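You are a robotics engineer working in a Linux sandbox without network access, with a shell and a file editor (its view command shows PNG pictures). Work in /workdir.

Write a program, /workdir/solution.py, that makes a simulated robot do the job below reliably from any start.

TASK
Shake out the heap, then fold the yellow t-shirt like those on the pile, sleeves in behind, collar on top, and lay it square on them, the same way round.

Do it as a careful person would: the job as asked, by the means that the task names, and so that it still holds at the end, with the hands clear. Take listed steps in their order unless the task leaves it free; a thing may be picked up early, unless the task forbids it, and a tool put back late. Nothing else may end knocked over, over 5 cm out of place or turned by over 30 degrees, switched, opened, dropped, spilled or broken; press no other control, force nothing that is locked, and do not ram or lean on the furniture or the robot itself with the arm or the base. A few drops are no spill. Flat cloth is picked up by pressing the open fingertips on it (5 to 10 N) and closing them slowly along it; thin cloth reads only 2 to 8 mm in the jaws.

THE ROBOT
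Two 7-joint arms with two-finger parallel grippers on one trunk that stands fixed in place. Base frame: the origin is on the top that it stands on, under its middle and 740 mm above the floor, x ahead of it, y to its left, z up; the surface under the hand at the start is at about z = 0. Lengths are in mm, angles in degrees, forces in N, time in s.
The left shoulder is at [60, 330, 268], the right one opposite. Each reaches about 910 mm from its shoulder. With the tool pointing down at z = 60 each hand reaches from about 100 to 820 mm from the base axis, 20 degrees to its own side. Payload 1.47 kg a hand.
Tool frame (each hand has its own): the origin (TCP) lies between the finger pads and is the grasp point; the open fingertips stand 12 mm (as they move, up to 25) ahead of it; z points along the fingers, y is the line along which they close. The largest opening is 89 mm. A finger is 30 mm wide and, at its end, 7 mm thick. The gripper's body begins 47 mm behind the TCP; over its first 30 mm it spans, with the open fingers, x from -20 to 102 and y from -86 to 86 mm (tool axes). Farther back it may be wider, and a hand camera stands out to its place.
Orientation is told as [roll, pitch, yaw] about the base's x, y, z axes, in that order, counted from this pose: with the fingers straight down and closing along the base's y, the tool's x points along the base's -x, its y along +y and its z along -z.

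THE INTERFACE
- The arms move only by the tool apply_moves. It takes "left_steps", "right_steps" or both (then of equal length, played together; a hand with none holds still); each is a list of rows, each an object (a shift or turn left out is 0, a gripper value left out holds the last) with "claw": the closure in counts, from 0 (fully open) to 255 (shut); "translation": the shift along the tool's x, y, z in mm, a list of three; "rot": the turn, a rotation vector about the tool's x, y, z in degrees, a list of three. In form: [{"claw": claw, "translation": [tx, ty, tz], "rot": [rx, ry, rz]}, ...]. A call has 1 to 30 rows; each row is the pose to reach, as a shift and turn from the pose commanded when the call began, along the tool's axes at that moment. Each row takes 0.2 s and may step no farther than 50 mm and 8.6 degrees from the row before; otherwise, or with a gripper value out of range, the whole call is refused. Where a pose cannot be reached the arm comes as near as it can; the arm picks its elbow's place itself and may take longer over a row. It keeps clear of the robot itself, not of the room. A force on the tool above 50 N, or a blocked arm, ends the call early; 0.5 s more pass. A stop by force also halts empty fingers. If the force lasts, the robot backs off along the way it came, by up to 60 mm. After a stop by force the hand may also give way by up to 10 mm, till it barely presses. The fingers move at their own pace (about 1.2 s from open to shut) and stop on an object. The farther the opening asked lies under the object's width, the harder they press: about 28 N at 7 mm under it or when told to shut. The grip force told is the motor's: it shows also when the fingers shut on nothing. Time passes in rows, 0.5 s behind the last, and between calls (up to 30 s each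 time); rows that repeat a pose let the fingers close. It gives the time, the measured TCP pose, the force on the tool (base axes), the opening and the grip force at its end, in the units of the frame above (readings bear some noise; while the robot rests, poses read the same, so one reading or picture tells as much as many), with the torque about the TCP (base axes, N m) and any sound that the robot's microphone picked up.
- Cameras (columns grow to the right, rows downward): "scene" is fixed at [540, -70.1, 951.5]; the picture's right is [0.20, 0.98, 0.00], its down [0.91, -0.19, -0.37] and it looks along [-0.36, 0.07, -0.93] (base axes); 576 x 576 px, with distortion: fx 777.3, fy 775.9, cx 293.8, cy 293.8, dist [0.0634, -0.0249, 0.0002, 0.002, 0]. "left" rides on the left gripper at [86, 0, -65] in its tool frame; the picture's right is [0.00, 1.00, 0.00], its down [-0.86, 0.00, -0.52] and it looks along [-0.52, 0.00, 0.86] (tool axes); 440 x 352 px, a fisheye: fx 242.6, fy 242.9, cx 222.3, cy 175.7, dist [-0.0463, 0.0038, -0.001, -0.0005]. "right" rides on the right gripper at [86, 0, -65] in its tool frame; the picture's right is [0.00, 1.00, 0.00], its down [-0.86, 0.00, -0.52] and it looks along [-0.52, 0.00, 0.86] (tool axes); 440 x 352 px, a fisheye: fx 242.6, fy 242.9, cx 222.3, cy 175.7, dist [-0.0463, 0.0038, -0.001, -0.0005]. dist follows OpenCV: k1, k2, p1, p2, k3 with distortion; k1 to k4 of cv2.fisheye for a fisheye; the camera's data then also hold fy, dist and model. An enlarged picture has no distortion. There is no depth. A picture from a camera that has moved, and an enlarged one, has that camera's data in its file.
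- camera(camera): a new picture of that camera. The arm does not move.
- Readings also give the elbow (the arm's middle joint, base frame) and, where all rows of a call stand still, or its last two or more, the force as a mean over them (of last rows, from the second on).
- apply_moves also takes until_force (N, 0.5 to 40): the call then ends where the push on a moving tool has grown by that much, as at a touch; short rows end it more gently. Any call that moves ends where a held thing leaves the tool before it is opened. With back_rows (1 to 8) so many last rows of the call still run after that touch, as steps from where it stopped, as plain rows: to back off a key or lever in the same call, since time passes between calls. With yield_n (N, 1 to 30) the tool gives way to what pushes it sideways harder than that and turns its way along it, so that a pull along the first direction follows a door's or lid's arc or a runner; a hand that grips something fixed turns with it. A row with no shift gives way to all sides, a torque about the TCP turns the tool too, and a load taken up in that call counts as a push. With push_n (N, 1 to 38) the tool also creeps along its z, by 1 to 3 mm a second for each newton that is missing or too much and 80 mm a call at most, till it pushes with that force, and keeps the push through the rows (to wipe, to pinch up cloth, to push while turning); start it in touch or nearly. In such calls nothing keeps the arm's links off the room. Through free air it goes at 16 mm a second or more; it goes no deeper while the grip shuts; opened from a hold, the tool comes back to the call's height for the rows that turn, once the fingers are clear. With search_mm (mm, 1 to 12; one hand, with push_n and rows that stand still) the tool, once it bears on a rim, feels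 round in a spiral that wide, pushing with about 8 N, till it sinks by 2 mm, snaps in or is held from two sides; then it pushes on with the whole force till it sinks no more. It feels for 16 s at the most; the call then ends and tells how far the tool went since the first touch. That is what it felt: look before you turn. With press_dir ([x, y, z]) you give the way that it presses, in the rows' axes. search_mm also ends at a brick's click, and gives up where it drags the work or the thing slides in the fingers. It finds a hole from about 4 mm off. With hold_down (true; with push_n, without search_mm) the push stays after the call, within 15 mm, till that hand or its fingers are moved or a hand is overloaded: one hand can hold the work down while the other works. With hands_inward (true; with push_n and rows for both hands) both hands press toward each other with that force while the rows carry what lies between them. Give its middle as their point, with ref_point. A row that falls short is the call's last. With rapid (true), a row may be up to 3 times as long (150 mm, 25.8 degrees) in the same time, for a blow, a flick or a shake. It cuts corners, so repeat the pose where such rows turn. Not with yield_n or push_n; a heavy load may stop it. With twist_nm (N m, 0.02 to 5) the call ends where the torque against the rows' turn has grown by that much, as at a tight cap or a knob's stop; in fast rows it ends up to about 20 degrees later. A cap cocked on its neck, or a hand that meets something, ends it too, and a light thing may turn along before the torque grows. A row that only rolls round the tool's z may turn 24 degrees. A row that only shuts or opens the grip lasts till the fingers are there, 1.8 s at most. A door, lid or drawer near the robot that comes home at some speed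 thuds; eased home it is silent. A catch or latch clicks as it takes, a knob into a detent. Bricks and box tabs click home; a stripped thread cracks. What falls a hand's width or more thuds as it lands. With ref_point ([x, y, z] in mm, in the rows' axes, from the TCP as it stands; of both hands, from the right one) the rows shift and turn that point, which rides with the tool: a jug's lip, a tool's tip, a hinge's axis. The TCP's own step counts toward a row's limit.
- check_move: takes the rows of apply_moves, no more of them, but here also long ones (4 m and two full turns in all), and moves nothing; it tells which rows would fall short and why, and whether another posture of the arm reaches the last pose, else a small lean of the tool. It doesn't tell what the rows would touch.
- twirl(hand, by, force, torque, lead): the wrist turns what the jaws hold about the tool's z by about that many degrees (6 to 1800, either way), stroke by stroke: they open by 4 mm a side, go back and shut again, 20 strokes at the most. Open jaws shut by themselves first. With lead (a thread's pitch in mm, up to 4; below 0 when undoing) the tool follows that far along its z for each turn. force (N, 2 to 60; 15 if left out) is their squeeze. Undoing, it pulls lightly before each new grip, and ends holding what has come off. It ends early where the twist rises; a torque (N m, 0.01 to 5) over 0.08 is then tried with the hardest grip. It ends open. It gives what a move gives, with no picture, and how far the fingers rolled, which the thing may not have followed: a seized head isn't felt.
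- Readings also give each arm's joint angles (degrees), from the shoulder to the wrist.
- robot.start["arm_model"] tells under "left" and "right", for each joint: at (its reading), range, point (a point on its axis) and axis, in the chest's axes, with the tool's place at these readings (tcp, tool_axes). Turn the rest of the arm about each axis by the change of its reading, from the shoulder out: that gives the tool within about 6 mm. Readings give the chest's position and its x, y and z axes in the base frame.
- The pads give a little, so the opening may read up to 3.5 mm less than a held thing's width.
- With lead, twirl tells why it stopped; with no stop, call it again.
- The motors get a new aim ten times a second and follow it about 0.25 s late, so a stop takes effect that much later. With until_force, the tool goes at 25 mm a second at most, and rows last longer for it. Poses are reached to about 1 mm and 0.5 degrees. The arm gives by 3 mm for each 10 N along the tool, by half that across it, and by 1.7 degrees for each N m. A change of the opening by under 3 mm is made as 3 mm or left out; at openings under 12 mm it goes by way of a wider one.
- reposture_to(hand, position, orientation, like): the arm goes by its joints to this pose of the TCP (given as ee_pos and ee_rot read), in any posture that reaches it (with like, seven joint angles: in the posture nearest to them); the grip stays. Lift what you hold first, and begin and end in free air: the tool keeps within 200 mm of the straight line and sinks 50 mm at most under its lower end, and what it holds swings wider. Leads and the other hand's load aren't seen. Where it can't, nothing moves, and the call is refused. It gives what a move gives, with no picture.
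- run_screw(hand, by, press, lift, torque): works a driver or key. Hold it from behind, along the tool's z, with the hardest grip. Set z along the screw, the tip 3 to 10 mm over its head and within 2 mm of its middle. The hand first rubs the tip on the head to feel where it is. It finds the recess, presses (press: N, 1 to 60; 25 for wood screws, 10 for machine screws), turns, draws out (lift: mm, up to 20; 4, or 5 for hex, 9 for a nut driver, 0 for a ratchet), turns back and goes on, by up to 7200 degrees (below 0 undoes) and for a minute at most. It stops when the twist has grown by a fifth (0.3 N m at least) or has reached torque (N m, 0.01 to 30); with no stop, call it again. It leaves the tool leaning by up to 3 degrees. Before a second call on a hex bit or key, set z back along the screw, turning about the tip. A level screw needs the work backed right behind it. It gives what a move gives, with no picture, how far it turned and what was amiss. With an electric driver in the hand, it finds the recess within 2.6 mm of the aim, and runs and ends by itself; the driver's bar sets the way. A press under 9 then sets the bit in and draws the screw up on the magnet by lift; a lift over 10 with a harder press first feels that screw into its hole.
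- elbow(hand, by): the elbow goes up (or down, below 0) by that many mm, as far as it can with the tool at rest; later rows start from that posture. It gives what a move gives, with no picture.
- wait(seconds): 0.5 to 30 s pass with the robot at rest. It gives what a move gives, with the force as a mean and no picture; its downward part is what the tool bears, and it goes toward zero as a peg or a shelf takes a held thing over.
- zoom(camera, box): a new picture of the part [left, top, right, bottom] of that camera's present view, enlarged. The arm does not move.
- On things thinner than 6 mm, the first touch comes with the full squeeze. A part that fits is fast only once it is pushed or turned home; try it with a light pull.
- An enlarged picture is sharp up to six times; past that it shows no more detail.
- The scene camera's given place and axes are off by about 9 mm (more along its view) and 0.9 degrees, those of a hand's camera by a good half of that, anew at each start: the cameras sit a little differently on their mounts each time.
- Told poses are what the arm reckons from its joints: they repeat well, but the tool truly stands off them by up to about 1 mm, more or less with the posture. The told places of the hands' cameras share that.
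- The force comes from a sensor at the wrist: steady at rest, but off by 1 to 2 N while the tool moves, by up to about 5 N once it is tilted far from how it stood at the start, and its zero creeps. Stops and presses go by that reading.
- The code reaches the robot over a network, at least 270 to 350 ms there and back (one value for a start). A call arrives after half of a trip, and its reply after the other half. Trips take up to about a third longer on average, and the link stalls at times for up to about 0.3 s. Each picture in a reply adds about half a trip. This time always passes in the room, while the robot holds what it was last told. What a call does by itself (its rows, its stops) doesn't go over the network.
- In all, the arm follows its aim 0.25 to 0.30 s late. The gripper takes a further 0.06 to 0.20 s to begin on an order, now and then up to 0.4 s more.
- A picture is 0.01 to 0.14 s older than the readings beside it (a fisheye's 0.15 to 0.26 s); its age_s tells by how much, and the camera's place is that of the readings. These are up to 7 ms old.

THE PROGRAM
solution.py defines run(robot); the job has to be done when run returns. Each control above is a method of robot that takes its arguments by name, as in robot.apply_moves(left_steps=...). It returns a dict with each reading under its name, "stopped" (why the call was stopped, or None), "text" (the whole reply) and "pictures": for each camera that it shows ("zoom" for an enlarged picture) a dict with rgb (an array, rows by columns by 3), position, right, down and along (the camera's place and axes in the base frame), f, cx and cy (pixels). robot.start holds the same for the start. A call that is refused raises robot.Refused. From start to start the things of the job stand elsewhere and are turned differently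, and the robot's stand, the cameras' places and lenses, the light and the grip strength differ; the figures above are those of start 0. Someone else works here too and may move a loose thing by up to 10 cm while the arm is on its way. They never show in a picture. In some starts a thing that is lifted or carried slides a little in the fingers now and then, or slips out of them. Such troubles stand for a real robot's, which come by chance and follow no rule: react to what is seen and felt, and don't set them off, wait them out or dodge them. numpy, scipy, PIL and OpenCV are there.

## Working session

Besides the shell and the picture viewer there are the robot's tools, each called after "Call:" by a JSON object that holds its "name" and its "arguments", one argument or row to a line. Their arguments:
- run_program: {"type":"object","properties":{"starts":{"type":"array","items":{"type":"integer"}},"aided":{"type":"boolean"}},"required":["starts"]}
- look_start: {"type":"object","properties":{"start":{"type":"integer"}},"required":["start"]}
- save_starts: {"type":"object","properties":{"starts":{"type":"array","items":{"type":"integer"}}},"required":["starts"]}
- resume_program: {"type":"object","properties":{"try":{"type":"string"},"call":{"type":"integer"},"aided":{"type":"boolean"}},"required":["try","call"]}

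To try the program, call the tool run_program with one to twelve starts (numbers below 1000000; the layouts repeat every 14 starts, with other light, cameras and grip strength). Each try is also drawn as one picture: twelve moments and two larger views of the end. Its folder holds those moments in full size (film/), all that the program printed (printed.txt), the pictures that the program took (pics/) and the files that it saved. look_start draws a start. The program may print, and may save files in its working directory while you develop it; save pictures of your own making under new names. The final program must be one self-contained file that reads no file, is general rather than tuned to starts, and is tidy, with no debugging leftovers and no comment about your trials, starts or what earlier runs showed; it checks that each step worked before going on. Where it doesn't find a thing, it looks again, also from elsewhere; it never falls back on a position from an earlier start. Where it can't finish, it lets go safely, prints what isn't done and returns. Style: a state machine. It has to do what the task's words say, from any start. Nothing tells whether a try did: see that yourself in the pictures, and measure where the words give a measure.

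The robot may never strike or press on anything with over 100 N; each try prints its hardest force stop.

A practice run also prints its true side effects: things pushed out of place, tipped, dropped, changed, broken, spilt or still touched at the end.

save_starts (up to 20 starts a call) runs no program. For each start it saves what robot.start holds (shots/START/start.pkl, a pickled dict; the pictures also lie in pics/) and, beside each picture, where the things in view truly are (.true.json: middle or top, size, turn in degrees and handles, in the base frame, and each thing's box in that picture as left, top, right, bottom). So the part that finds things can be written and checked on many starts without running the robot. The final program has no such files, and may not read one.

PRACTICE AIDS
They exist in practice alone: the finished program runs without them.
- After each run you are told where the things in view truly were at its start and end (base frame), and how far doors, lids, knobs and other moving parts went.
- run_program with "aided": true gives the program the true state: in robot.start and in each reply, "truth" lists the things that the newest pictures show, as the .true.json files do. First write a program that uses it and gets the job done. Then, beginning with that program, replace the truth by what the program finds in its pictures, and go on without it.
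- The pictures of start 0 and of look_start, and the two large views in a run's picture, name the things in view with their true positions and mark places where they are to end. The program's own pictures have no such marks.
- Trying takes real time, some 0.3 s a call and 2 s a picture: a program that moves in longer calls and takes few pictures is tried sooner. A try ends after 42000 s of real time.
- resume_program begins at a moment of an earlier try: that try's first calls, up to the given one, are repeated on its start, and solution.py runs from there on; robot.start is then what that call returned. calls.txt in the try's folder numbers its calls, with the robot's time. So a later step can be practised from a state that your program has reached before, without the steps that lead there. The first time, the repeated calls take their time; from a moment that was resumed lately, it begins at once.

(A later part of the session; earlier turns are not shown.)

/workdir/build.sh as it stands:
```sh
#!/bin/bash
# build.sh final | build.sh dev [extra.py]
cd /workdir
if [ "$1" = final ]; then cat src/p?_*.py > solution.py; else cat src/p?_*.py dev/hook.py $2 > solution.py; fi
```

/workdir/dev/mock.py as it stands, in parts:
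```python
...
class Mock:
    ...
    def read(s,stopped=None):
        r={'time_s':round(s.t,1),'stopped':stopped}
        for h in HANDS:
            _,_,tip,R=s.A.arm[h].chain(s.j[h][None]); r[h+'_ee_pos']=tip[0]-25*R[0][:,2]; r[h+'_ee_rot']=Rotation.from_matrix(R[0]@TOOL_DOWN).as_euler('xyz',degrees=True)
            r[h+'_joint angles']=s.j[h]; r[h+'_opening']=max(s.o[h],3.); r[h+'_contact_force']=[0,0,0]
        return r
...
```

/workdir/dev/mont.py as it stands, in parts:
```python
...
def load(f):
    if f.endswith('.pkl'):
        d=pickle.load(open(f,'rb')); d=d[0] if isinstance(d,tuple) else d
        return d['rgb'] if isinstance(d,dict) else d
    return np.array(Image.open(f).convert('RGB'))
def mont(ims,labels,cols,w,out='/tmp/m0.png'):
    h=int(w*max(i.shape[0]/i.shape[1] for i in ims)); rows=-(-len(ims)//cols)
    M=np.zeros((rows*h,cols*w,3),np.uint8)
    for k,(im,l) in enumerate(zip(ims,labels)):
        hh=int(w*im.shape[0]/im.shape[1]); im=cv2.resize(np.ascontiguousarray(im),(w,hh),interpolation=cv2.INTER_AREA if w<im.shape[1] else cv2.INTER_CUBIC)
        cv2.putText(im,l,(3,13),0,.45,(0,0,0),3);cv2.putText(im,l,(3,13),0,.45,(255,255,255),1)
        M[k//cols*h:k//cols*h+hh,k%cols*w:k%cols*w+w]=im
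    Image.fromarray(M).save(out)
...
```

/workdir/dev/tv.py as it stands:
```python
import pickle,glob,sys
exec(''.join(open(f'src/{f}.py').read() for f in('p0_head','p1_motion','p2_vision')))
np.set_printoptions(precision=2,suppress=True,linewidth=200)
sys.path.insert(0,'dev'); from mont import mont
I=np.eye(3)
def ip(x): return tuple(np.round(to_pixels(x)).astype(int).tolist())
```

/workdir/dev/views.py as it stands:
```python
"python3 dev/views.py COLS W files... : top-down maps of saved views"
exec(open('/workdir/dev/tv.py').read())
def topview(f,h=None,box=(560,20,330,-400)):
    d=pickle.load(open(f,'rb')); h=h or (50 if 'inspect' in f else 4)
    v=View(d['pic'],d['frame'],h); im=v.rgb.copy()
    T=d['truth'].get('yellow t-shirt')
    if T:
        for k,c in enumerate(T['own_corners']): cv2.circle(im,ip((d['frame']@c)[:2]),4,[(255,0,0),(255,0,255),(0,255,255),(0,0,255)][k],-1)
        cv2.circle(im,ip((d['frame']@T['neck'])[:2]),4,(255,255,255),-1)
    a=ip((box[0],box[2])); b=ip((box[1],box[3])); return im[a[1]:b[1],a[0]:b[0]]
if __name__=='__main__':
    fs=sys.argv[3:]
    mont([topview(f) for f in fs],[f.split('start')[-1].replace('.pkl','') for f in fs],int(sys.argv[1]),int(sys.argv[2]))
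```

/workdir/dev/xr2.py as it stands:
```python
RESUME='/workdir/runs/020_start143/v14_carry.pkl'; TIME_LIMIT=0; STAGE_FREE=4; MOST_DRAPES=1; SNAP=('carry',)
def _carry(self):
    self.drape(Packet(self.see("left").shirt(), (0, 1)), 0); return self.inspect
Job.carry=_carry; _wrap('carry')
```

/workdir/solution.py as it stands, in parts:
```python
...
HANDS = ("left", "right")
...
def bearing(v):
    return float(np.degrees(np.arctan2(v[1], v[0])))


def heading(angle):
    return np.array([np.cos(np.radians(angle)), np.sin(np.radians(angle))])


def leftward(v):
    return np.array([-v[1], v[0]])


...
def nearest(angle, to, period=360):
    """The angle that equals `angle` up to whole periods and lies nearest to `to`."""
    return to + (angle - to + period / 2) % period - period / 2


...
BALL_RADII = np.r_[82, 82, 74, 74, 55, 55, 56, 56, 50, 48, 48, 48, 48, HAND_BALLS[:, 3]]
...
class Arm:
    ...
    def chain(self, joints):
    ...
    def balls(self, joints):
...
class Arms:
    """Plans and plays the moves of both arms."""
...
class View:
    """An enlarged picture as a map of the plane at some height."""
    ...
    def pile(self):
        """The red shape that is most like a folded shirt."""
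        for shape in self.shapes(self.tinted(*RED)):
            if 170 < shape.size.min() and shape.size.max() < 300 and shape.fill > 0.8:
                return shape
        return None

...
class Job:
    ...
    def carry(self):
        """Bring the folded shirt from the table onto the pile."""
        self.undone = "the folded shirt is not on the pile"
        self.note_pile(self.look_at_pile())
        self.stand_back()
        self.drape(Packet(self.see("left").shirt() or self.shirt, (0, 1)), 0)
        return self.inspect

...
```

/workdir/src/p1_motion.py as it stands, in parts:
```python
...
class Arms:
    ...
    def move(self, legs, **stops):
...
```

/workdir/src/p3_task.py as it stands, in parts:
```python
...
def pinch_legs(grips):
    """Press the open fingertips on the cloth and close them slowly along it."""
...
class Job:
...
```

View /tmp/m0.png

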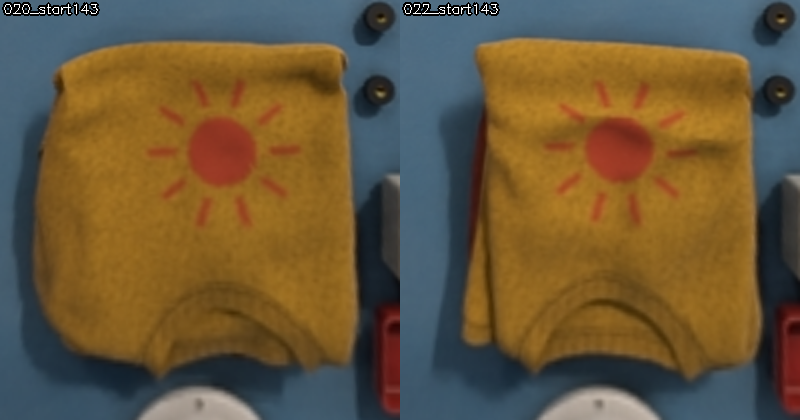

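```bash
cd /workdir; cat runs/022_start143/log.txt | cut -c1-170; python3 - <<'E'
import sys,glob,cv2,pickle; sys.path.insert(0,'/workdir/dev'); from mont import mont
fs=sorted(glob.glob('/workdir/runs/022_start143/snap*.jpg'))
mont([cv2.imread(f)[...,::-1].copy() for f in fs],[f[-16:] for f in fs],3,576)
exec(open('/workdir/solution.py').read())
class R: start=pickle.load(open('/workdir/shots/3/start.pkl','rb'))
A=Arms(R); q={'left':np.array([59.2,-18.6,12.9,176.3,14.1,19.2,67.8]),'right':np.array([28.9,28.6,30.5,119.5,-10.9,38.6,58.7])}
b={h:A.arm[h].balls(q[h][None])[0] for h in HANDS}
D=np.linalg.norm(b['left'][:,None]-b['right'],axis=2)-BALL_RADII[:,None]-BALL_RADII
for k in np.argsort(D.ravel())[:6]: i,j=np.unravel_index(k,D.shape); print(i,j,round(D[i,j]),b['left'][i].round(),b['right'][j].round())
E
```

```text
start 143 None
== carry
   #1 pic v01_carry ([[258, 318, 4], [176, 306, 7], [184, 195, 5], [282, 169, 21]], [223.0, 281.0, 2.0], 0.28, 38.0)
   grips {'l': ([151.0, 98.0], 184), 'r': ([300.0, 109.0], 184)} 
   #2 t=358.5 [113] apply l [152, 102, 34] F[1, 20, 23] o8.5 r [302, 105, 32] F[-3, -26, 18] o8.5  
      own [[259, 315, 2], [176, 301, 6], [185, 191, 5], [285, 169, 21]] [223.0, 277.0, 2.0]
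      plan worst 11 now 11 elbow err 20 16 lean [ -0.  -0. 184.] [ -8.  -1. 184.]
   #4 t=364.2 [214] apply l [229, 13, 315] F[17, 10, -7] o7.6 r [310, -110, 322] F[-16, -9, 6] o7.2  
      own [[317, -111, 71], [267, -11, 85], [240, -46, 186], [310, -102, 212]] [262.0, -80.0, 91.0]
   #6 t=369.9 [301] apply l [240, -254, 322] F[0, -1, -1] o7.6 r [248, -409, 319] F[0, 2, 0] o6.8  
      own [[249, -409, 68], [264, -290, 92], [222, -300, 187], [244, -402, 209]] [219.0, -345.0, 92.0]
      plan worst 15 now 22 elbow err 1 3 lean [ 0. -8. 90.] [-18.   4.  90.]
   short 20
   #8 t=376.2 [404] apply l [408, -251, 176] F[0, 0, 0] o40.3 r [408, -405, 177] F[0, 1, 0] o40.0  
      plan worst 9 now 22 elbow err 1 1 lean [-10. -10.  90.] [-8.  0. 90.]
== inspect
   #9 t=380.8 [408] apply l [470, 394, 355] F[0, 1, 0] o40.3 r [328, -331, 366] F[0, 0, 0] o88.7  
      plan worst 22 now 26 elbow err 2 5 lean [  0.   0. 180.] [  0.   0. 179.]
   #10 pic v02_inspect ([[166, -406, 48], [182, -268, 53], [272, -288, 69], [302, -399, 51]], [179.0, -340.0, 48.0], 0.27, 77.0)
   insp size 244 220 rough 7 fill 0.89 print 1717 edges fold -5 collar -1 sides 7 10 ang 2.3 red 3 None
The shirt lies folded on the pile.
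18 17 12 [238. 120. 103.] [310. 131. 117.]
18 16 29 [238. 120. 103.] [316.  75. 114.]
18 21 30 [238. 120. 103.] [302. 148.  68.]
18 15 33 [238. 120. 103.] [319. 102. 158.]
18 22 49 [238. 120. 103.] [301. 106.  28.]
13 11 52 [150. 115. 278.] [277.  41. 280.]
```

View /tmp/m0.png

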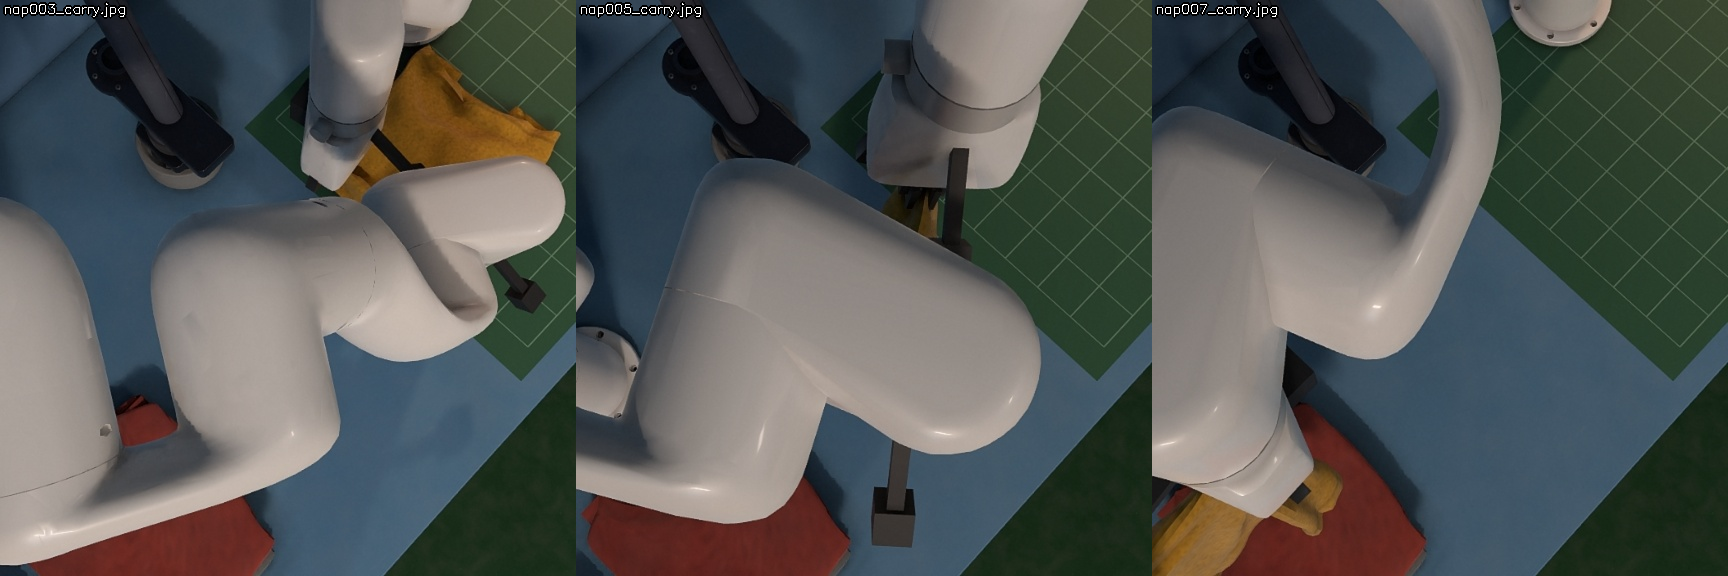

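```bash
cd /workdir; grep -A2 '#100' runs/020_start143/log.txt | cut -c1-150; cat > dev/xr3.py <<'E'
exec(open('/workdir/dev/xr2.py').read())
def _pinch2(self,g):
    legs=pinch_legs(g); A=self.arms
    for part in (legs[:1],legs[1:2],legs[2:3],legs[3:]):
        A.move(part); r=A.reading
        print({k:r[k] for k in r if 'moment' in k or 'ee_rot' in k or 'joint' in k})
        if len(part)>1 or part[0] is legs[0]:
          for c in ('left','scene'):
            q=self.robot._r.camera(camera=c); cv2.imwrite(f'snap{self.robot.n:03d}_{c}.jpg',q['pictures'][c]['rgb'][...,::-1])
    raise KeyboardInterrupt
Job.pinch=_pinch2; SNAP=()
_run=run
def run(robot):
    try: _run(robot)
    except KeyboardInterrupt: pass
E
cat dev/xr2.py > /tmp/x.py; sed 1d dev/xr3.py >> /tmp/x.py; ./build.sh dev /tmp/x.py
```

```text
   #100 t=357.5 [5858] apply l [156, 80, 33] F[0, -2, 14] o3.6 r [298, 99, 33] F[-1, -3, 10] o7.6  
      own [[257, 315, 2], [174, 300, 6], [182, 191, 5], [283, 168, 21]] [220.0, 277.0, 2.0]
      plan worst 17 now 19 elbow err 10 5 lean [  8.   1. 184.] [ -8.  -1. 184.]
```

Call:
{"name": "resume_program", "arguments": {
  "try": "020_start143",
  "call": 98,
  "aided": true
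}}

```text
start 143: the program ran to its end; ended at 364 s after 9 calls; force stops 0; side effects: yellow tee is still touched; picture: runs/023_start143/film.png
truly, at the start (base frame, mm): yellow t-shirt middle [359.0, -59.0, 30.0], its own corners (two of the hem, then the upper outer ends) [[440.0, -55.0, 2.0], [361.0, -28.0, 4.0], [345.0, 27.0, 1.0], [439.0, -127.0, 1.0]], the middle of its top edge [257.0, -65.0, 9.0], 18% lying open; folded red t-shirt middle [281.0, -333.0, 31.0], turned 89.0 degrees; folded grey t-shirt middle [284.0, -336.0, 10.0], turned 87.0 degrees; black thumb nut middle [372.0, -477.0, 7.0], turned 0.0 degrees; black thumb nut middle [432.0, -477.0, 7.0], turned 0.0 degrees
truly, at the end (base frame, mm): yellow t-shirt middle [229.0, 177.0, 11.0], its own corners (two of the hem, then the upper outer ends) [[260.0, 315.0, 2.0], [177.0, 302.0, 6.0], [185.0, 192.0, 5.0], [286.0, 169.0, 21.0]], the middle of its top edge [223.0, 278.0, 2.0], 25% lying open; folded red t-shirt middle [281.0, -334.0, 31.0], turned 89.0 degrees; folded grey t-shirt middle [284.0, -336.0, 10.0], turned 87.0 degrees
```

```bash
cd /workdir; cat runs/023*/log.txt | cut -c1-400; python3 - <<'E'
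import sys,glob,cv2,pickle; sys.path.insert(0,'/workdir/dev'); from mont import mont
fs=sorted(glob.glob('/workdir/runs/023_start143/snap*.jpg'))
mont([cv2.resize(cv2.imread(f),(440,400))[...,::-1].copy() for f in fs],[f[-16:] for f in fs],4,400)
E
```

```text
start 143 None
== carry
   #1 pic v01_carry ([[258, 318, 4], [176, 306, 7], [184, 195, 5], [282, 169, 21]], [223.0, 281.0, 2.0], 0.28, 38.0)
   #2 t=355.2 [13] apply l [154, 73, 138] F[3, 21, 6] o64.1 r [301, 72, 131] F[-3, -20, -6] o64.4  
      plan worst 11 now 8 elbow err 17 11 lean [ -0.  -0. 184.] [ -8.  -1. 184.]
{'left_ee_rot': [2.3, 0.4, -171.0], 'left_moment': [-1.66, -0.44, 2.05], 'left_joint angles': [57.8, -36.1, 13.0, 164.3, 10.3, 49.3, 71.0], 'right_ee_rot': [-1.6, -7.4, -173.5], 'right_moment': [1.66, -0.52, 0.92], 'right_joint angles': [21.8, 11.4, 35.8, 122.0, 0.1, 52.2, 50.7], "left joints allow a turn about the tool's z of": [300.0, -150.0], "right joints allow a turn about the tool's z of": [
   #3 t=357.8 [24] apply l [153, 74, 49] F[1, 18, 7] o64.1 r [301, 72, 43] F[-1, -17, -6] o64.4  
      plan worst 11 now 10 elbow err 11 6 lean [ -0.  -0. 184.] [ -8.  -1. 184.]
{'left_ee_rot': [1.9, 0.4, -171.3], 'left_moment': [-1.49, -0.64, 1.81], 'left_joint angles': [58.1, -17.6, 14.7, 170.1, 10.0, 25.4, 71.9], 'right_ee_rot': [-1.6, -7.6, -173.7], 'right_moment': [1.43, -0.39, 0.8], 'right_joint angles': [24.8, 22.7, 32.2, 125.2, -8.1, 39.4, 55.6], "left joints allow a turn about the tool's z of": [300.0, -130.0], "right joints allow a turn about the tool's z of": [
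   #4 t=359.8 [50] apply l [154, 75, 27] F[1, 21, 16] o65.5 r [302, 74, 24] F[-2, -17, 3] o66.8  
      plan worst 11 now 9 elbow err 15 10 lean [ -0.  -0. 184.] [ -8.  -1. 184.]
{'left_ee_rot': [1.9, 1.0, -171.0], 'left_moment': [-1.34, -0.93, 1.93], 'left_joint angles': [56.6, -11.3, 16.2, 170.6, 7.6, 18.4, 74.4], 'right_ee_rot': [-2.4, -6.9, -173.3], 'right_moment': [1.66, -0.63, 0.88], 'right_joint angles': [25.9, 25.4, 30.9, 125.8, -10.4, 35.4, 56.6], "left joints allow a turn about the tool's z of": [260.0, -110.0], "right joints allow a turn about the tool's z of": 
   #5 t=363.0 [114] apply l [152, 102, 34] F[1, 21, 22] o8.8 r [302, 105, 32] F[-3, -26, 16] o7.9  
      plan worst 11 now 11 elbow err 21 15 lean [ -0.  -0. 184.] [ -8.  -1. 184.]
{'left_ee_rot': [3.1, 0.9, -170.5], 'left_moment': [-1.73, -0.89, 2.08], 'left_joint angles': [58.7, -19.7, 13.8, 176.5, 12.5, 19.9, 69.6], 'right_ee_rot': [-2.5, -6.7, -173.1], 'right_moment': [1.9, -0.58, 0.92], 'right_joint angles': [29.2, 28.0, 30.4, 119.8, -11.3, 38.5, 59.1], "left joints allow a turn about the tool's z of": [290.0, -120.0], "right joints allow a turn about the tool's z of": 
```

View /tmp/m0.png

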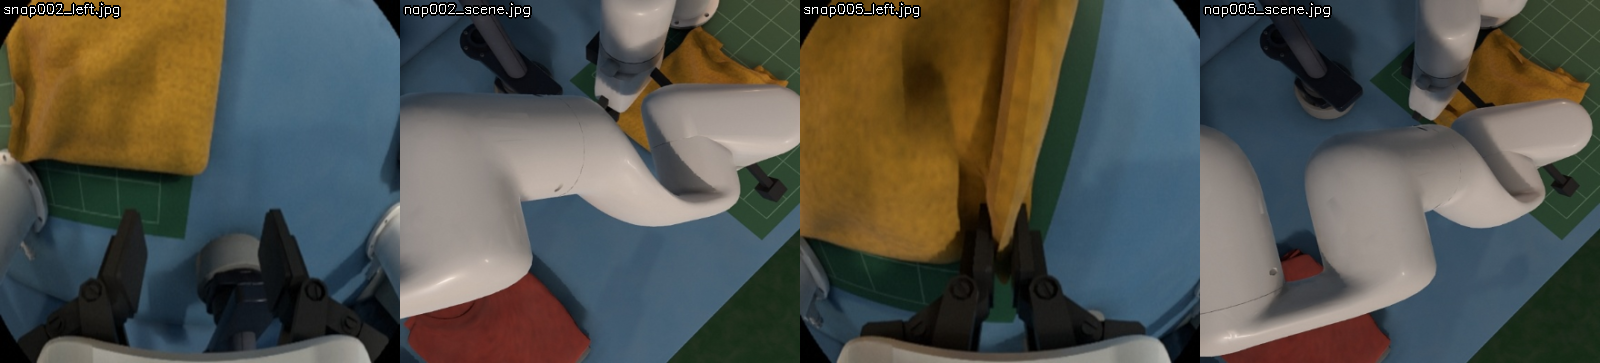

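```bash
cd /workdir; python3 - <<'E'
import sys,glob,re,pickle
exec(open('/workdir/solution.py').read().split('# ---- dev hook')[0])
class R: start=pickle.load(open('/workdir/shots/3/start.pkl','rb'))
A=Arms(R); arm=A.arm['left']; print(arm.shoulder,arm.points.round(),arm.limits)
Q={141:[62.,-18.8,-5.2,167.6,-6.,65.8,67.4],146:[58.4,-20.6,-5.1,168.5,-6.2,65.3,64.3],147:[54.8,-16.,7.9,166.4,-1.6,65.9,65.4],152:[51.5,-36.2,-11.8,175.4,-8.9,64.8,53.1],150:[55.3,-16.4,-1.0,167.3,-7.7,65.9,64.2]}
for s,q in Q.items():
    q=np.array(q); b=arm.balls(q[None])[0]; P,ax,tip,T=arm.chain(q[None]); T=T[0]; tip=tip[0]
    D=np.linalg.norm(b[10:,None]-b[:6],axis=2)-BALL_RADII[10:,None]-BALL_RADII[:6]
    o=[(int(np.unravel_index(k,D.shape)[0]+10),int(np.unravel_index(k,D.shape)[1]),int(D.ravel()[k])) for k in np.argsort(D.ravel())[:4]]
    pts={'tip':[0,-27,-3],'tipc':[-15,-27,-3],'kn':[0,-62,-50],'back':[-57,0,-108],'body':[-20,-60,-80],'body2':[-38,-60,-110]}
    print(s,o,{k:(int(np.linalg.norm((tip+T@(np.array(v)*[1,np.sign(T[1,1])*-1,1]))[:2]-arm.shoulder[:2])),int((tip+T@(np.array(v)*[1,np.sign(T[1,1])*-1,1]))[2])) for k,v in pts.items()})
E
grep -l "near the robot" runs/*/log.txt; grep -h "!! move.*near the robot" runs/0[01]*/log.txt | cut -c1-420
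```

```text
[ 60.  330.  267.9] [[ 60. 330. 268.]
 [ 60. 330. 268.]
 [257. 461. 441.]
 [272. 414. 459.]
 [379. 102. 581.]
 [379. 102. 581.]
 [390.  27. 484.]] [[-175.  175.]
 [-116.  118.]
 [-175.  175.]
 [  42.  178.]
 [-175.  175.]
 [ -95.  178.]
 [-175.  175.]]
141 [(21, 1, 13), (22, 0, 14), (21, 0, 25), (17, 1, 32)] {'tip': (94, 59), 'tipc': (85, 62), 'kn': (99, 116), 'back': (152, 142), 'body': (103, 144), 'body2': (111, 172)}
146 [(21, 1, 14), (22, 0, 15), (21, 0, 26), (17, 1, 31)] {'tip': (96, 58), 'tipc': (86, 61), 'kn': (101, 115), 'back': (148, 144), 'body': (103, 143), 'body2': (109, 172)}
147 [(22, 0, 13), (21, 1, 13), (21, 0, 24), (17, 1, 33)] {'tip': (92, 58), 'tipc': (83, 61), 'kn': (98, 115), 'back': (156, 138), 'body': (104, 142), 'body2': (114, 170)}
152 [(21, 1, 10), (22, 0, 13), (17, 1, 19), (21, 0, 22)] {'tip': (97, 56), 'tipc': (85, 60), 'kn': (101, 110), 'back': (124, 159), 'body': (96, 142), 'body2': (93, 174)}
150 [(22, 0, 10), (21, 1, 15), (21, 0, 25), (17, 1, 31)] {'tip': (94, 57), 'tipc': (83, 60), 'kn': (103, 114), 'back': (143, 137), 'body': (104, 141), 'body2': (110, 169)}
runs/014_start116/log.txt
runs/020_start141/log.txt
runs/020_start146/log.txt
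runs/020_start147/log.txt
runs/020_start150/log.txt
runs/020_start152/log.txt
   !! move stopped in row 28 (left hand): the arm was blocked (arm near the robot's body); the commanded pose is now the measured one left own -4 (22,1) leg 7 L[151, 299, 129, -18, 39, 185] R[296, 299, 129, -28, 10, 185] of 7 {'left': array([153.6, 268.6,  39.4, -20.4,  24.9, 184.9]), 'right': array([298.3, 268.7,  41.6, -19.9,  -1.5, 185.1])} [array([ 44.3, -23.1,  -2.4, 170.1,  -5.4,  65. ,  51.8]), array([47.3, 60
```

```bash
cd /workdir; python3 dev/views.py 5 320 runs/020_start145/v0[6-9]* runs/020_start145/v1[0-1]* runs/020_start151/v0[6-9]* runs/020_start151/v1[0-1]* runs/020_start153/v0[78]* runs/020_start144/v05*; for s in 145 151 153; do sed -n '/== take_sleeve/,/== assess/p' runs/020_start$s/log.txt | grep -vE 'plan worst' | cut -c1-170; done
```

```text
== take_sleeve
   #56 t=185.3 [2923] apply l [289, 62, 467] F[0, 0, 0] o88.9 r [193, -116, 164] F[0, 0, 0] o3.5  
   #57 pic v07_take_sleeve ([[257, 169, 7], [211, -116, 143], [383, -116, 20], [349, 233, 18]], [446.0, 69.0, 2.0], 0.61, 154.0)
   #58 t=192.6 [3128] apply l [397, -116, 27] F[0, 1, 5] o3.5 r [193, -116, 164] F[0, 0, 0] o3.5  
   #59 t=197.4 [3263] apply l [443, 168, 465] F[0, 0, 0] o3.5 r [446, -162, 465] F[0, 1, 0] o3.3  
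== lay_and_fold_near_side
   #60 t=200.6 [3353] apply l [443, 214, 465] F[0, -3, 0] o3.5 r [447, -209, 465] F[0, 3, 0] o3.3 stopped in row 8 (left hand): the force on the tool changed by as much a
   span 398
   #61 t=203.3 [3428] apply l [443, 202, 465] F[0, 0, 0] o3.5 r [445, -196, 464] F[0, 1, 0] o3.3  
   drag end L [112. 199.] R [ 157. -200.] z 45
   #62 t=209.3 [3591] apply l [117, 192, 68] F[1, -1, 0] o3.5 r [163, -193, 71] F[-1, 0, -1] o3.3  
   #63 t=214.1 [3713] apply l [242, 194, 143] F[0, 0, 0] o40.5 r [202, -188, 142] F[-1, 0, -1] o40.0  
== assess
== take_sleeve
   #60 t=196.0 [3120] apply l [237, 60, 467] F[0, 0, 0] o88.4 r [190, -120, 166] F[0, 0, 0] o3.1  
   #61 pic v07_take_sleeve ([[251, 161, 8], [209, -120, 152], [324, -141, 15], [327, 210, 17]], [396.0, 34.0, 2.0], 0.57, 161.0)
   #62 t=203.3 [3306] apply l [334, -130, 30] F[2, 0, 9] o3.6 r [190, -120, 166] F[0, 0, 0] o3.1  
   #63 t=209.0 [3474] apply l [392, 167, 466] F[0, 0, 0] o3.1 r [393, -162, 466] F[0, 0, 0] o3.1  
== lay_and_fold_near_side
   #64 t=212.0 [3553] apply l [392, 209, 466] F[0, -1, 0] o3.1 r [392, -205, 466] F[0, 1, 0] o3.1 stopped in row 7 (left hand): the force on the tool changed by as much a
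   span 389
   #65 t=215.5 [3638] apply l [391, 197, 465] F[0, 0, 0] o3.1 r [395, -192, 464] F[0, 0, 0] o3.1  
   drag end L [ 90. 194.] R [ 135. -195.] z 63
   #66 t=221.1 [3780] apply l [90, 184, 87] F[0, -1, 0] o3.1 r [143, -191, 88] F[0, 0, 0] o3.1  
   #67 t=225.2 [3900] apply l [212, 188, 144] F[0, 0, 0] o39.9 r [174, -183, 141] F[0, 0, 0] o39.9  
== assess
== take_sleeve
   #56 t=180.5 [3076] apply l [288, 63, 467] F[0, 0, 0] o88.8 r [191, -126, 165] F[0, 1, 0] o2.7  
   #57 pic v07_take_sleeve ([[246, 139, 7], [210, -127, 148], [389, -133, 19], [360, 190, 13]], [449.0, 54.0, 2.0], 0.61, 157.0)
   #58 t=187.9 [3268] apply l [395, -128, 28] F[-1, 0, 7] o3.6 r [191, -126, 165] F[0, 0, 0] o2.7  
   #59 t=193.4 [3427] apply l [443, 168, 465] F[0, 0, 0] o3.6 r [445, -164, 466] F[0, 1, 0] o2.7  
== lay_and_fold_near_side
   #60 t=196.2 [3498] apply l [443, 208, 465] F[0, -2, 0] o3.6 r [445, -204, 466] F[0, 2, 0] o2.7 stopped in row 7 (right hand): the force on the tool changed by as much 
   span 388
   #61 t=198.8 [3567] apply l [443, 196, 466] F[0, 0, 0] o3.6 r [445, -191, 465] F[0, 0, 0] o2.7  
   drag end L [112. 193.] R [ 157. -194.] z 45
   #62 t=205.1 [3746] apply l [115, 185, 71] F[0, 0, 0] o3.6 r [164, -188, 71] F[0, 1, 1] o2.7  
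   #63 t=209.1 [3841] apply l [241, 187, 144] F[0, 0, 0] o40.8 r [201, -185, 142] F[0, 0, 1] o39.9  
== assess
```

View /tmp/m0.png

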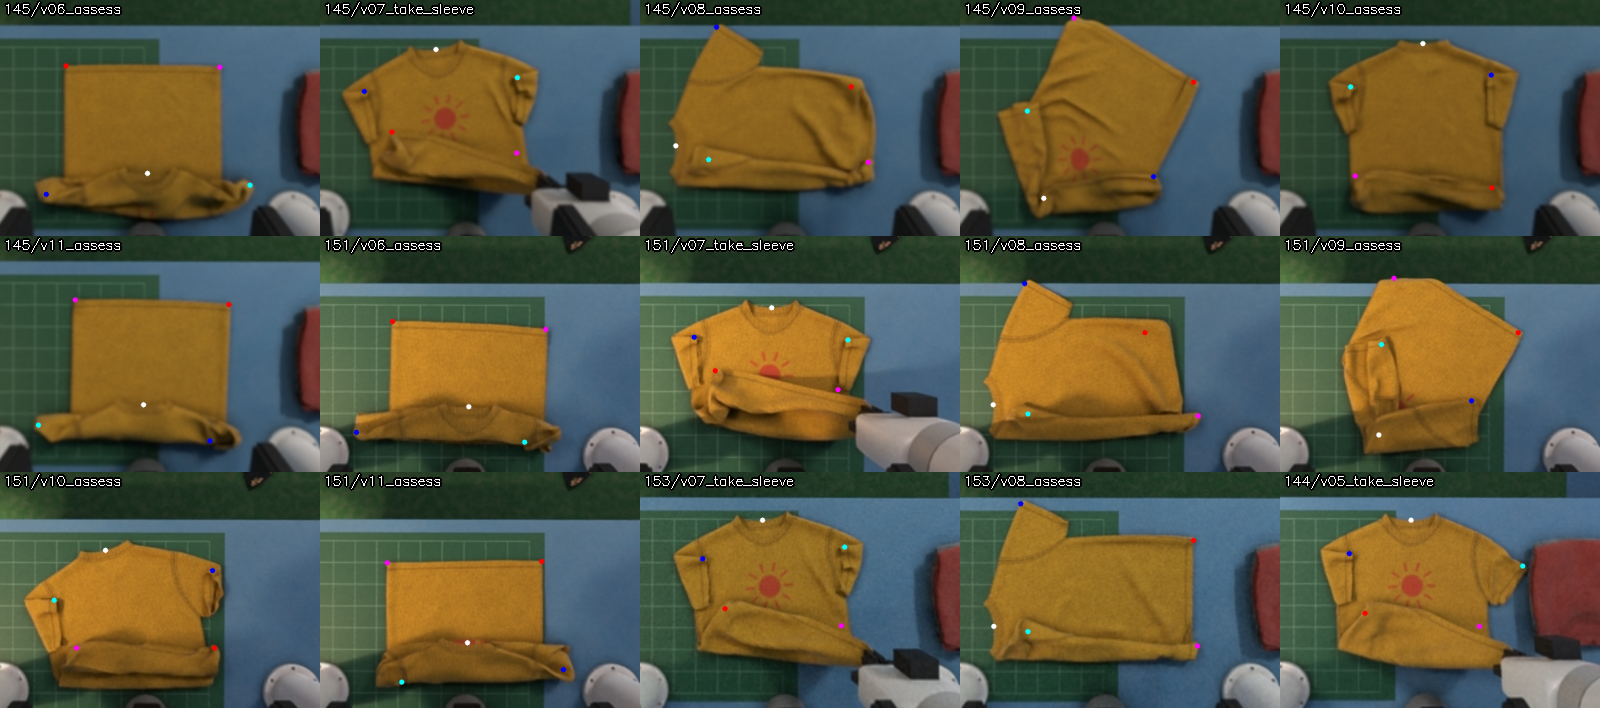

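```bash
cd /workdir; sed -n '/== take_sleeve/,/== spread/p' runs/020_start140/log.txt | head -64 | cut -c1-175; python3 - <<'E'
import sys,glob; sys.argv=['',5,320]
exec(open('/workdir/dev/views.py').read().split("if __name__")[0])
fs=sorted(glob.glob('runs/020_start140/v*.pkl')); fs=[f for f in fs if int(f.split('/v')[1][:2]) in (6,7,8,9,10,11,13,14,18,19)]
mont([topview(f,box=(470,0,180,-560)) for f in fs],[f[-20:] for f in fs],5,320)
E
```

```text
== take_sleeve
   #58 t=179.7 [2804] apply l [223, 73, 465] F[0, 0, -1] o88.8 r [343, -66, 167] F[0, 0, 0] o3.6  
      plan worst 30 now 29 elbow err 4 0 lean [ 15.   0. 180.] [-16.   0. 180.]
   #59 pic v07_take_sleeve ([[139, 135, 39], [352, -58, 139], [460, -89, 1], [193, 225, 14]], [345.0, 167.0, 2.0], 0.5, 154.0)
   ?? best between -8 (22,18) leg 0 L[291, -260, 193, 0, -32, 249] R[190, -288, 140, -16, 0, 180]
   ?? best between -11 (22,18) leg 0 L[291, -260, 193, -16, -24, 114] R[190, -288, 140, -16, 0, 180]
   #60 t=181.6 [2852] apply l [222, 73, 466] F[0, 0, 0] o88.8 r [314, -95, 145] F[0, 0, 1] o3.6  
      plan worst 30 now 31 elbow err 0 3 lean [ 15.   0. 180.] [-24.   0. 180.]
   #61 t=182.6 [2878] apply l [222, 73, 466] F[0, 0, 0] o88.8 r [314, -95, 145] F[0, 0, 0] o3.6  
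      plan worst 30 now 31 elbow err 1 0 lean [ 15.   0. 180.] [-24.   0. 180.]
   #62 pic v08_take_sleeve ([[138, 134, 41], [320, -90, 115], [460, -89, 1], [193, 225, 14]], [345.0, 167.0, 2.0], 0.5, 134.0)
   ?? best between -30 (21,18) leg 0 L[318, -310, 110, 1, -32, 272] R[145, -288, 118, -24, 0, 180]
   ?? best between -29 (13,13) leg 0 L[318, -310, 110, 0, 0, 92] R[145, -288, 118, -24, 0, 180]
   #63 t=184.2 [2920] apply l [223, 73, 466] F[0, 0, -1] o88.8 r [303, -134, 127] F[0, 1, 0] o3.6  
      plan worst 21 now 19 elbow err 0 3 lean [ 15.   0. 180.] [-24.   0. 180.]
   #64 t=185.3 [2946] apply l [222, 73, 466] F[0, 0, 0] o88.8 r [303, -134, 127] F[0, 1, 0] o3.6  
      plan worst 30 now 19 elbow err 1 1 lean [ 15.   0. 180.] [-24.   0. 180.]
   #65 pic v09_take_sleeve ([[139, 115, 44], [309, -128, 98], [460, -89, 1], [193, 225, 14]], [346.0, 167.0, 2.0], 0.55, 116.0)
   ?? best right miss 7 (0,0) leg 9 L[296, -312, 130, -24, -8, 271] R[110, -308, 100, -24, 0, 180]
   ?? best right miss 7 (0,0) leg 9 L[296, -312, 130, -24, -24, 91] R[110, -308, 100, -24, 0, 180]
   #66 t=187.2 [2992] apply l [222, 73, 466] F[0, 0, 0] o88.8 r [320, -179, 117] F[0, 0, 0] o3.6  
      plan worst 22 now 20 elbow err 0 4 lean [ 15.   0. 180.] [-24.   8. 180.]
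   #67 t=188.3 [3019] apply l [223, 73, 466] F[0, 0, 0] o88.8 r [320, -179, 117] F[0, 0, 0] o3.6  
      plan worst 30 now 20 elbow err 1 1 lean [ 15.   0. 180.] [-24.   8. 180.]
   #68 pic v10_take_sleeve ([[144, 77, 43], [323, -171, 88], [467, -91, 1], [184, 203, 14]], [342.0, 163.0, 2.0], 0.57, 106.0)
   #69 t=195.4 [3211] apply l [441, -10, 26] F[1, 1, 6] o3.2 r [320, -179, 117] F[0, 0, 0] o3.6  
      plan worst 19 now 20 elbow err 4 0 lean [-0.  0. 96.] [-24.   8. 180.]
   #70 t=200.6 [3358] apply l [249, 243, 465] F[0, -1, 0] o3.2 r [477, 8, 465] F[-1, 0, 0] o3.6  
      plan worst 9 now 49 elbow err 2 1 lean [ -3.   7. 186.] [  8.   0. 105.]
== lay_and_fold_near_side
   #71 t=203.8 [3441] apply l [220, 277, 466] F[-1, 0, 0] o3.2 r [511, -26, 465] F[0, 0, 0] o0.0 stopped in row 8 (left hand): the force on the tool changed by as much as was 
   span 400
   #72 t=206.6 [3509] apply l [229, 266, 465] F[-1, -1, -1] o3.2 r [501, -16, 466] F[0, 1, 0] o0.0  
      plan worst 28 now 52 elbow err 1 1 lean [ -8.  17. 186.] [  8.   0. 105.]
lay_and_fold_near_side: the right hand holds no cloth
== let_go
   #73 t=209.4 [3571] apply l [229, 265, 465] F[-1, -1, -1] o3.2 r [642, -116, 357] F[0, 1, 0] o0.0  
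      plan worst 30 now 63 elbow err 0 1 lean [ -8.  17. 186.] [  9.  -0. 180.]
   #74 t=213.8 [3683] apply l [219, -16, 106] F[0, 0, 0] o3.2 r [642, -116, 357] F[0, 1, 0] o0.0  
      plan worst 30 now 63 elbow err 2 0 lean [  0.   0. 186.] [  9.  -0. 180.]
   #75 t=215.9 [3752] apply l [220, -15, 202] F[0, -1, 0] o40.4 r [642, -116, 357] F[0, 0, 0] o0.0  
      plan worst 30 now 63 elbow err 5 0 lean [  0.   0. 186.] [  9.  -0. 180.]
== assess
   #76 t=218.1 [3788] apply l [259, 37, 467] F[-1, 0, -1] o88.8 r [642, -116, 357] F[0, 0, 0] o88.8  
      plan worst 30 now 63 elbow err 2 1 lean [ 15.   0. 180.] [  9.  -0. 180.]
   #77 t=219.5 [3789] repos l [259, 37, 467] F[0, 0, 0] o88.8 r [642, -116, 357] F[0, 1, 0] o88.8  
   #78 t=220.8 [3790] repos l [259, 37, 467] F[-1, -1, 0] o88.8 r [643, -115, 357] F[0, 0, 1] o88.8  
   #79 pic v11_assess ([[405, 139, 2], [335, 54, 14], [238, 48, 68], [242, 41, 1]], [234.0, 44.0, 58.0], 0.21, 85.0)
   shape 0 37093 [ 236.3 -164.6] [301.7 172.2] fill 0.71 print 0 [0.31, 0.32, 0.34, 0.35]
== spread
== take_sleeve
   #100 t=297.6 [5493] apply l [224, 73, 465] F[-1, 0, 0] o88.8 r [341, -63, 167] F[0, 0, 0] o2.9  
      plan worst 30 now 29 elbow err 3 0 lean [ 15.   0. 180.] [-16.   0. 180.]
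   #101 pic v14_take_sleeve ([[364, -55, 123], [183, 176, 11], [117, 165, 1], [349, -77, 1]], [286.0, 118.0, 2.0], 0.35, 160.0)
   ?? best between -28 (22,21) leg 0 L[221, -249, 193, -8, -16, 109] R[190, -285, 140, -16, 0, 180]
   ?? best padded -13 (18,11) leg 0 L[219, -188, 299, 24, -24, 62] R[190, -285, 140, -16, 0, 180]
   #102 t=299.4 [5533] apply l [223, 73, 465] F[-1, 0, 0] o88.8 r [311, -93, 145] F[0, 0, 1] o2.9  
      plan worst 30 now 31 elbow err 1 4 lean [ 15.   0. 180.] [-24.   0. 180.]
   #103 t=300.5 [5557] apply l [223, 73, 465] F[-1, 0, 0] o88.8 r [312, -93, 145] F[0, 0, 1] o2.9  
      plan worst 30 now 31 elbow err 2 1 lean [ 15.   0. 180.] [-24.   0. 180.]
   #104 pic v15_take_sleeve ([[332, -89, 100], [188, 173, 11], [117, 165, 1], [349, -77, 1]], [286.0, 118.0, 2.0], 0.35, 141.0)
   ?? best padded 4 (16,11) leg 0 L[219, -202, 275, 8, -32, 133] R[145, -285, 118, -24, 0, 180]
   ?? best padded -21 (18,11) leg 0 L[219, -188, 299, -24, -24, 62] R[145, -285, 118, -24, 0, 180]
   #105 t=302.1 [5594] apply l [223, 73, 465] F[-1, 0, 0] o88.8 r [301, -132, 128] F[0, 0, 1] o2.9  
```

View /tmp/m0.png

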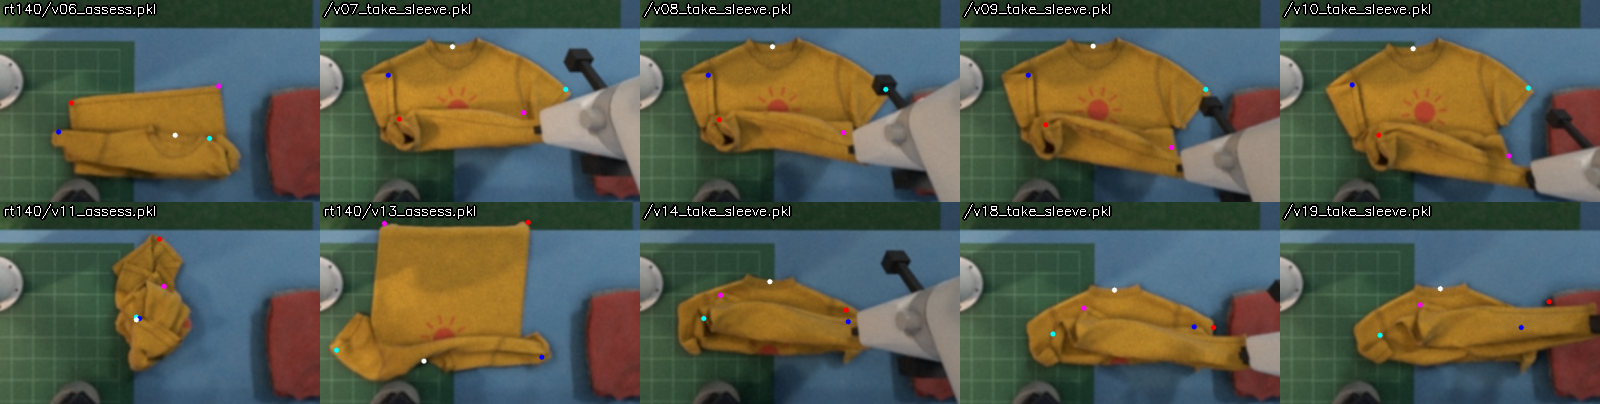

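```bash
cd /workdir; grep -h '^   edge' runs/020*/log.txt | cut -c1-75; python3 - <<'E'
import glob,pickle
exec(open('/workdir/solution.py').read().split('# ---- dev hook')[0])
for f in sorted(glob.glob('runs/020*/v01_survey.pkl')+glob.glob('runs/020*/v*carry.pkl')):
    d=pickle.load(open(f,'rb')); P=d['truth'].get('folded red t-shirt'); p=View(d['pic'],d['frame'],40).pile()
    if P and p is not None and d['pose']['right'][2]>335 and d['pose']['left'][2]<400:
        w=(d['frame']@np.r_[heading(P['yaw']+90),0])[:2]; A=np.array([w,leftward(w)]); c=(d['frame']@P['centre'])[:2]; s=(p.points-c)@A.T
        print(f[5:28],P['size'],'lo',s.min(0).round(),'hi',s.max(0).round(),'ptp',np.ptp(s,axis=0).round(),'ang',round(nearest(p.angle-bearing(w),0,90),1))
E
```

```text
   edge 407 mid -167 pile [ 147.4 -528.9] 214 239 [-1.  -0.1] {'left': arra
   edge 502 mid -1 pile [ 256.4 -486.9] 211 235 [-1.   0.1] {'left': array(
   edge 505 mid 18 pile [ 282.8 -334. ] 212 240 [-1.  0.] {'left': array([ 
   edge 504 mid 18 pile [ 286.1 -332.5] 209 233 [-1.  -0.1] {'left': array(
   edge 504 mid 0 pile [ 281.1 -436.4] 212 239 [-1. -0.] {'left': array([-0
   edge 503 mid -1 pile [ 262.3 -436.4] 207 236 [-1.   0.1] {'left': array(
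   edge 453 mid 0 pile [ 173.9 -569.7] 209 233 [-1.  -0.1] {'left': array([
   edge 451 mid 0 pile [ 197.2 -585.2] 210 237 [-1.  0.] {'left': array([-0
   edge 506 mid 16 pile [ 298.5 -335.5] 212 239 [-1.  0.] {'left': array([-
   edge 453 mid 0 pile [ 215.3 -577.6] 214 238 [-1.  -0.1] {'left': array([
   edge 502 mid 15 pile [ 320.5 -341.9] 207 233 [-1.   0.1] {'left': array(
   edge 503 mid -1 pile [ 280.7 -428.7] 211 236 [-1.  -0.1] {'left': array(
020_start140/v01_survey [215.0, 244.0, 21.0] lo [-119. -102.] hi [112. 104.] ptp [231. 206.] ang -0.0
020_start141/v01_survey [215.0, 244.0, 21.0] lo [-120. -102.] hi [108. 101.] ptp [228. 203.] ang 0.3
020_start143/v01_survey [215.0, 244.0, 21.0] lo [-122. -103.] hi [111. 102.] ptp [232. 205.] ang 1.6
020_start143/v13_carry. [215.0, 244.0, 21.0] lo [-122. -104.] hi [110. 101.] ptp [232. 205.] ang 1.6
020_start144/v01_survey [215.0, 244.0, 21.0] lo [-118. -101.] hi [108. 101.] ptp [226. 202.] ang 0.8
020_start144/v11_carry. [215.0, 244.0, 21.0] lo [-117. -101.] hi [108. 101.] ptp [226. 202.] ang 0.7
020_start145/v01_survey [215.0, 244.0, 21.0] lo [-120. -101.] hi [110. 103.] ptp [231. 204.] ang 0.5
020_start146/v01_survey [215.0, 244.0, 21.0] lo [-118. -101.] hi [108. 100.] ptp [227. 201.] ang 1.9
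020_start147/v01_survey [215.0, 244.0, 21.0] lo [-117. -100.] hi [109. 100.] ptp [225. 201.] ang -0.6
020_start148/v01_survey [215.0, 244.0, 21.0] lo [-118. -101.] hi [110. 103.] ptp [228. 204.] ang 1.4
020_start148/v13_carry. [215.0, 244.0, 21.0] lo [-118. -101.] hi [111. 103.] ptp [229. 204.] ang 1.4
020_start150/v01_survey [215.0, 244.0, 21.0] lo [-121. -103.] hi [111. 102.] ptp [232. 206.] ang 1.5
020_start151/v01_survey [215.0, 244.0, 21.0] lo [-118. -101.] hi [112. 105.] ptp [231. 206.] ang 0.5
020_start152/v01_survey [215.0, 244.0, 21.0] lo [-116. -100.] hi [109.  99.] ptp [225. 200.] ang 1.6
020_start153/v01_survey [215.0, 244.0, 21.0] lo [-119. -102.] hi [109. 102.] ptp [228. 204.] ang 0.6
```

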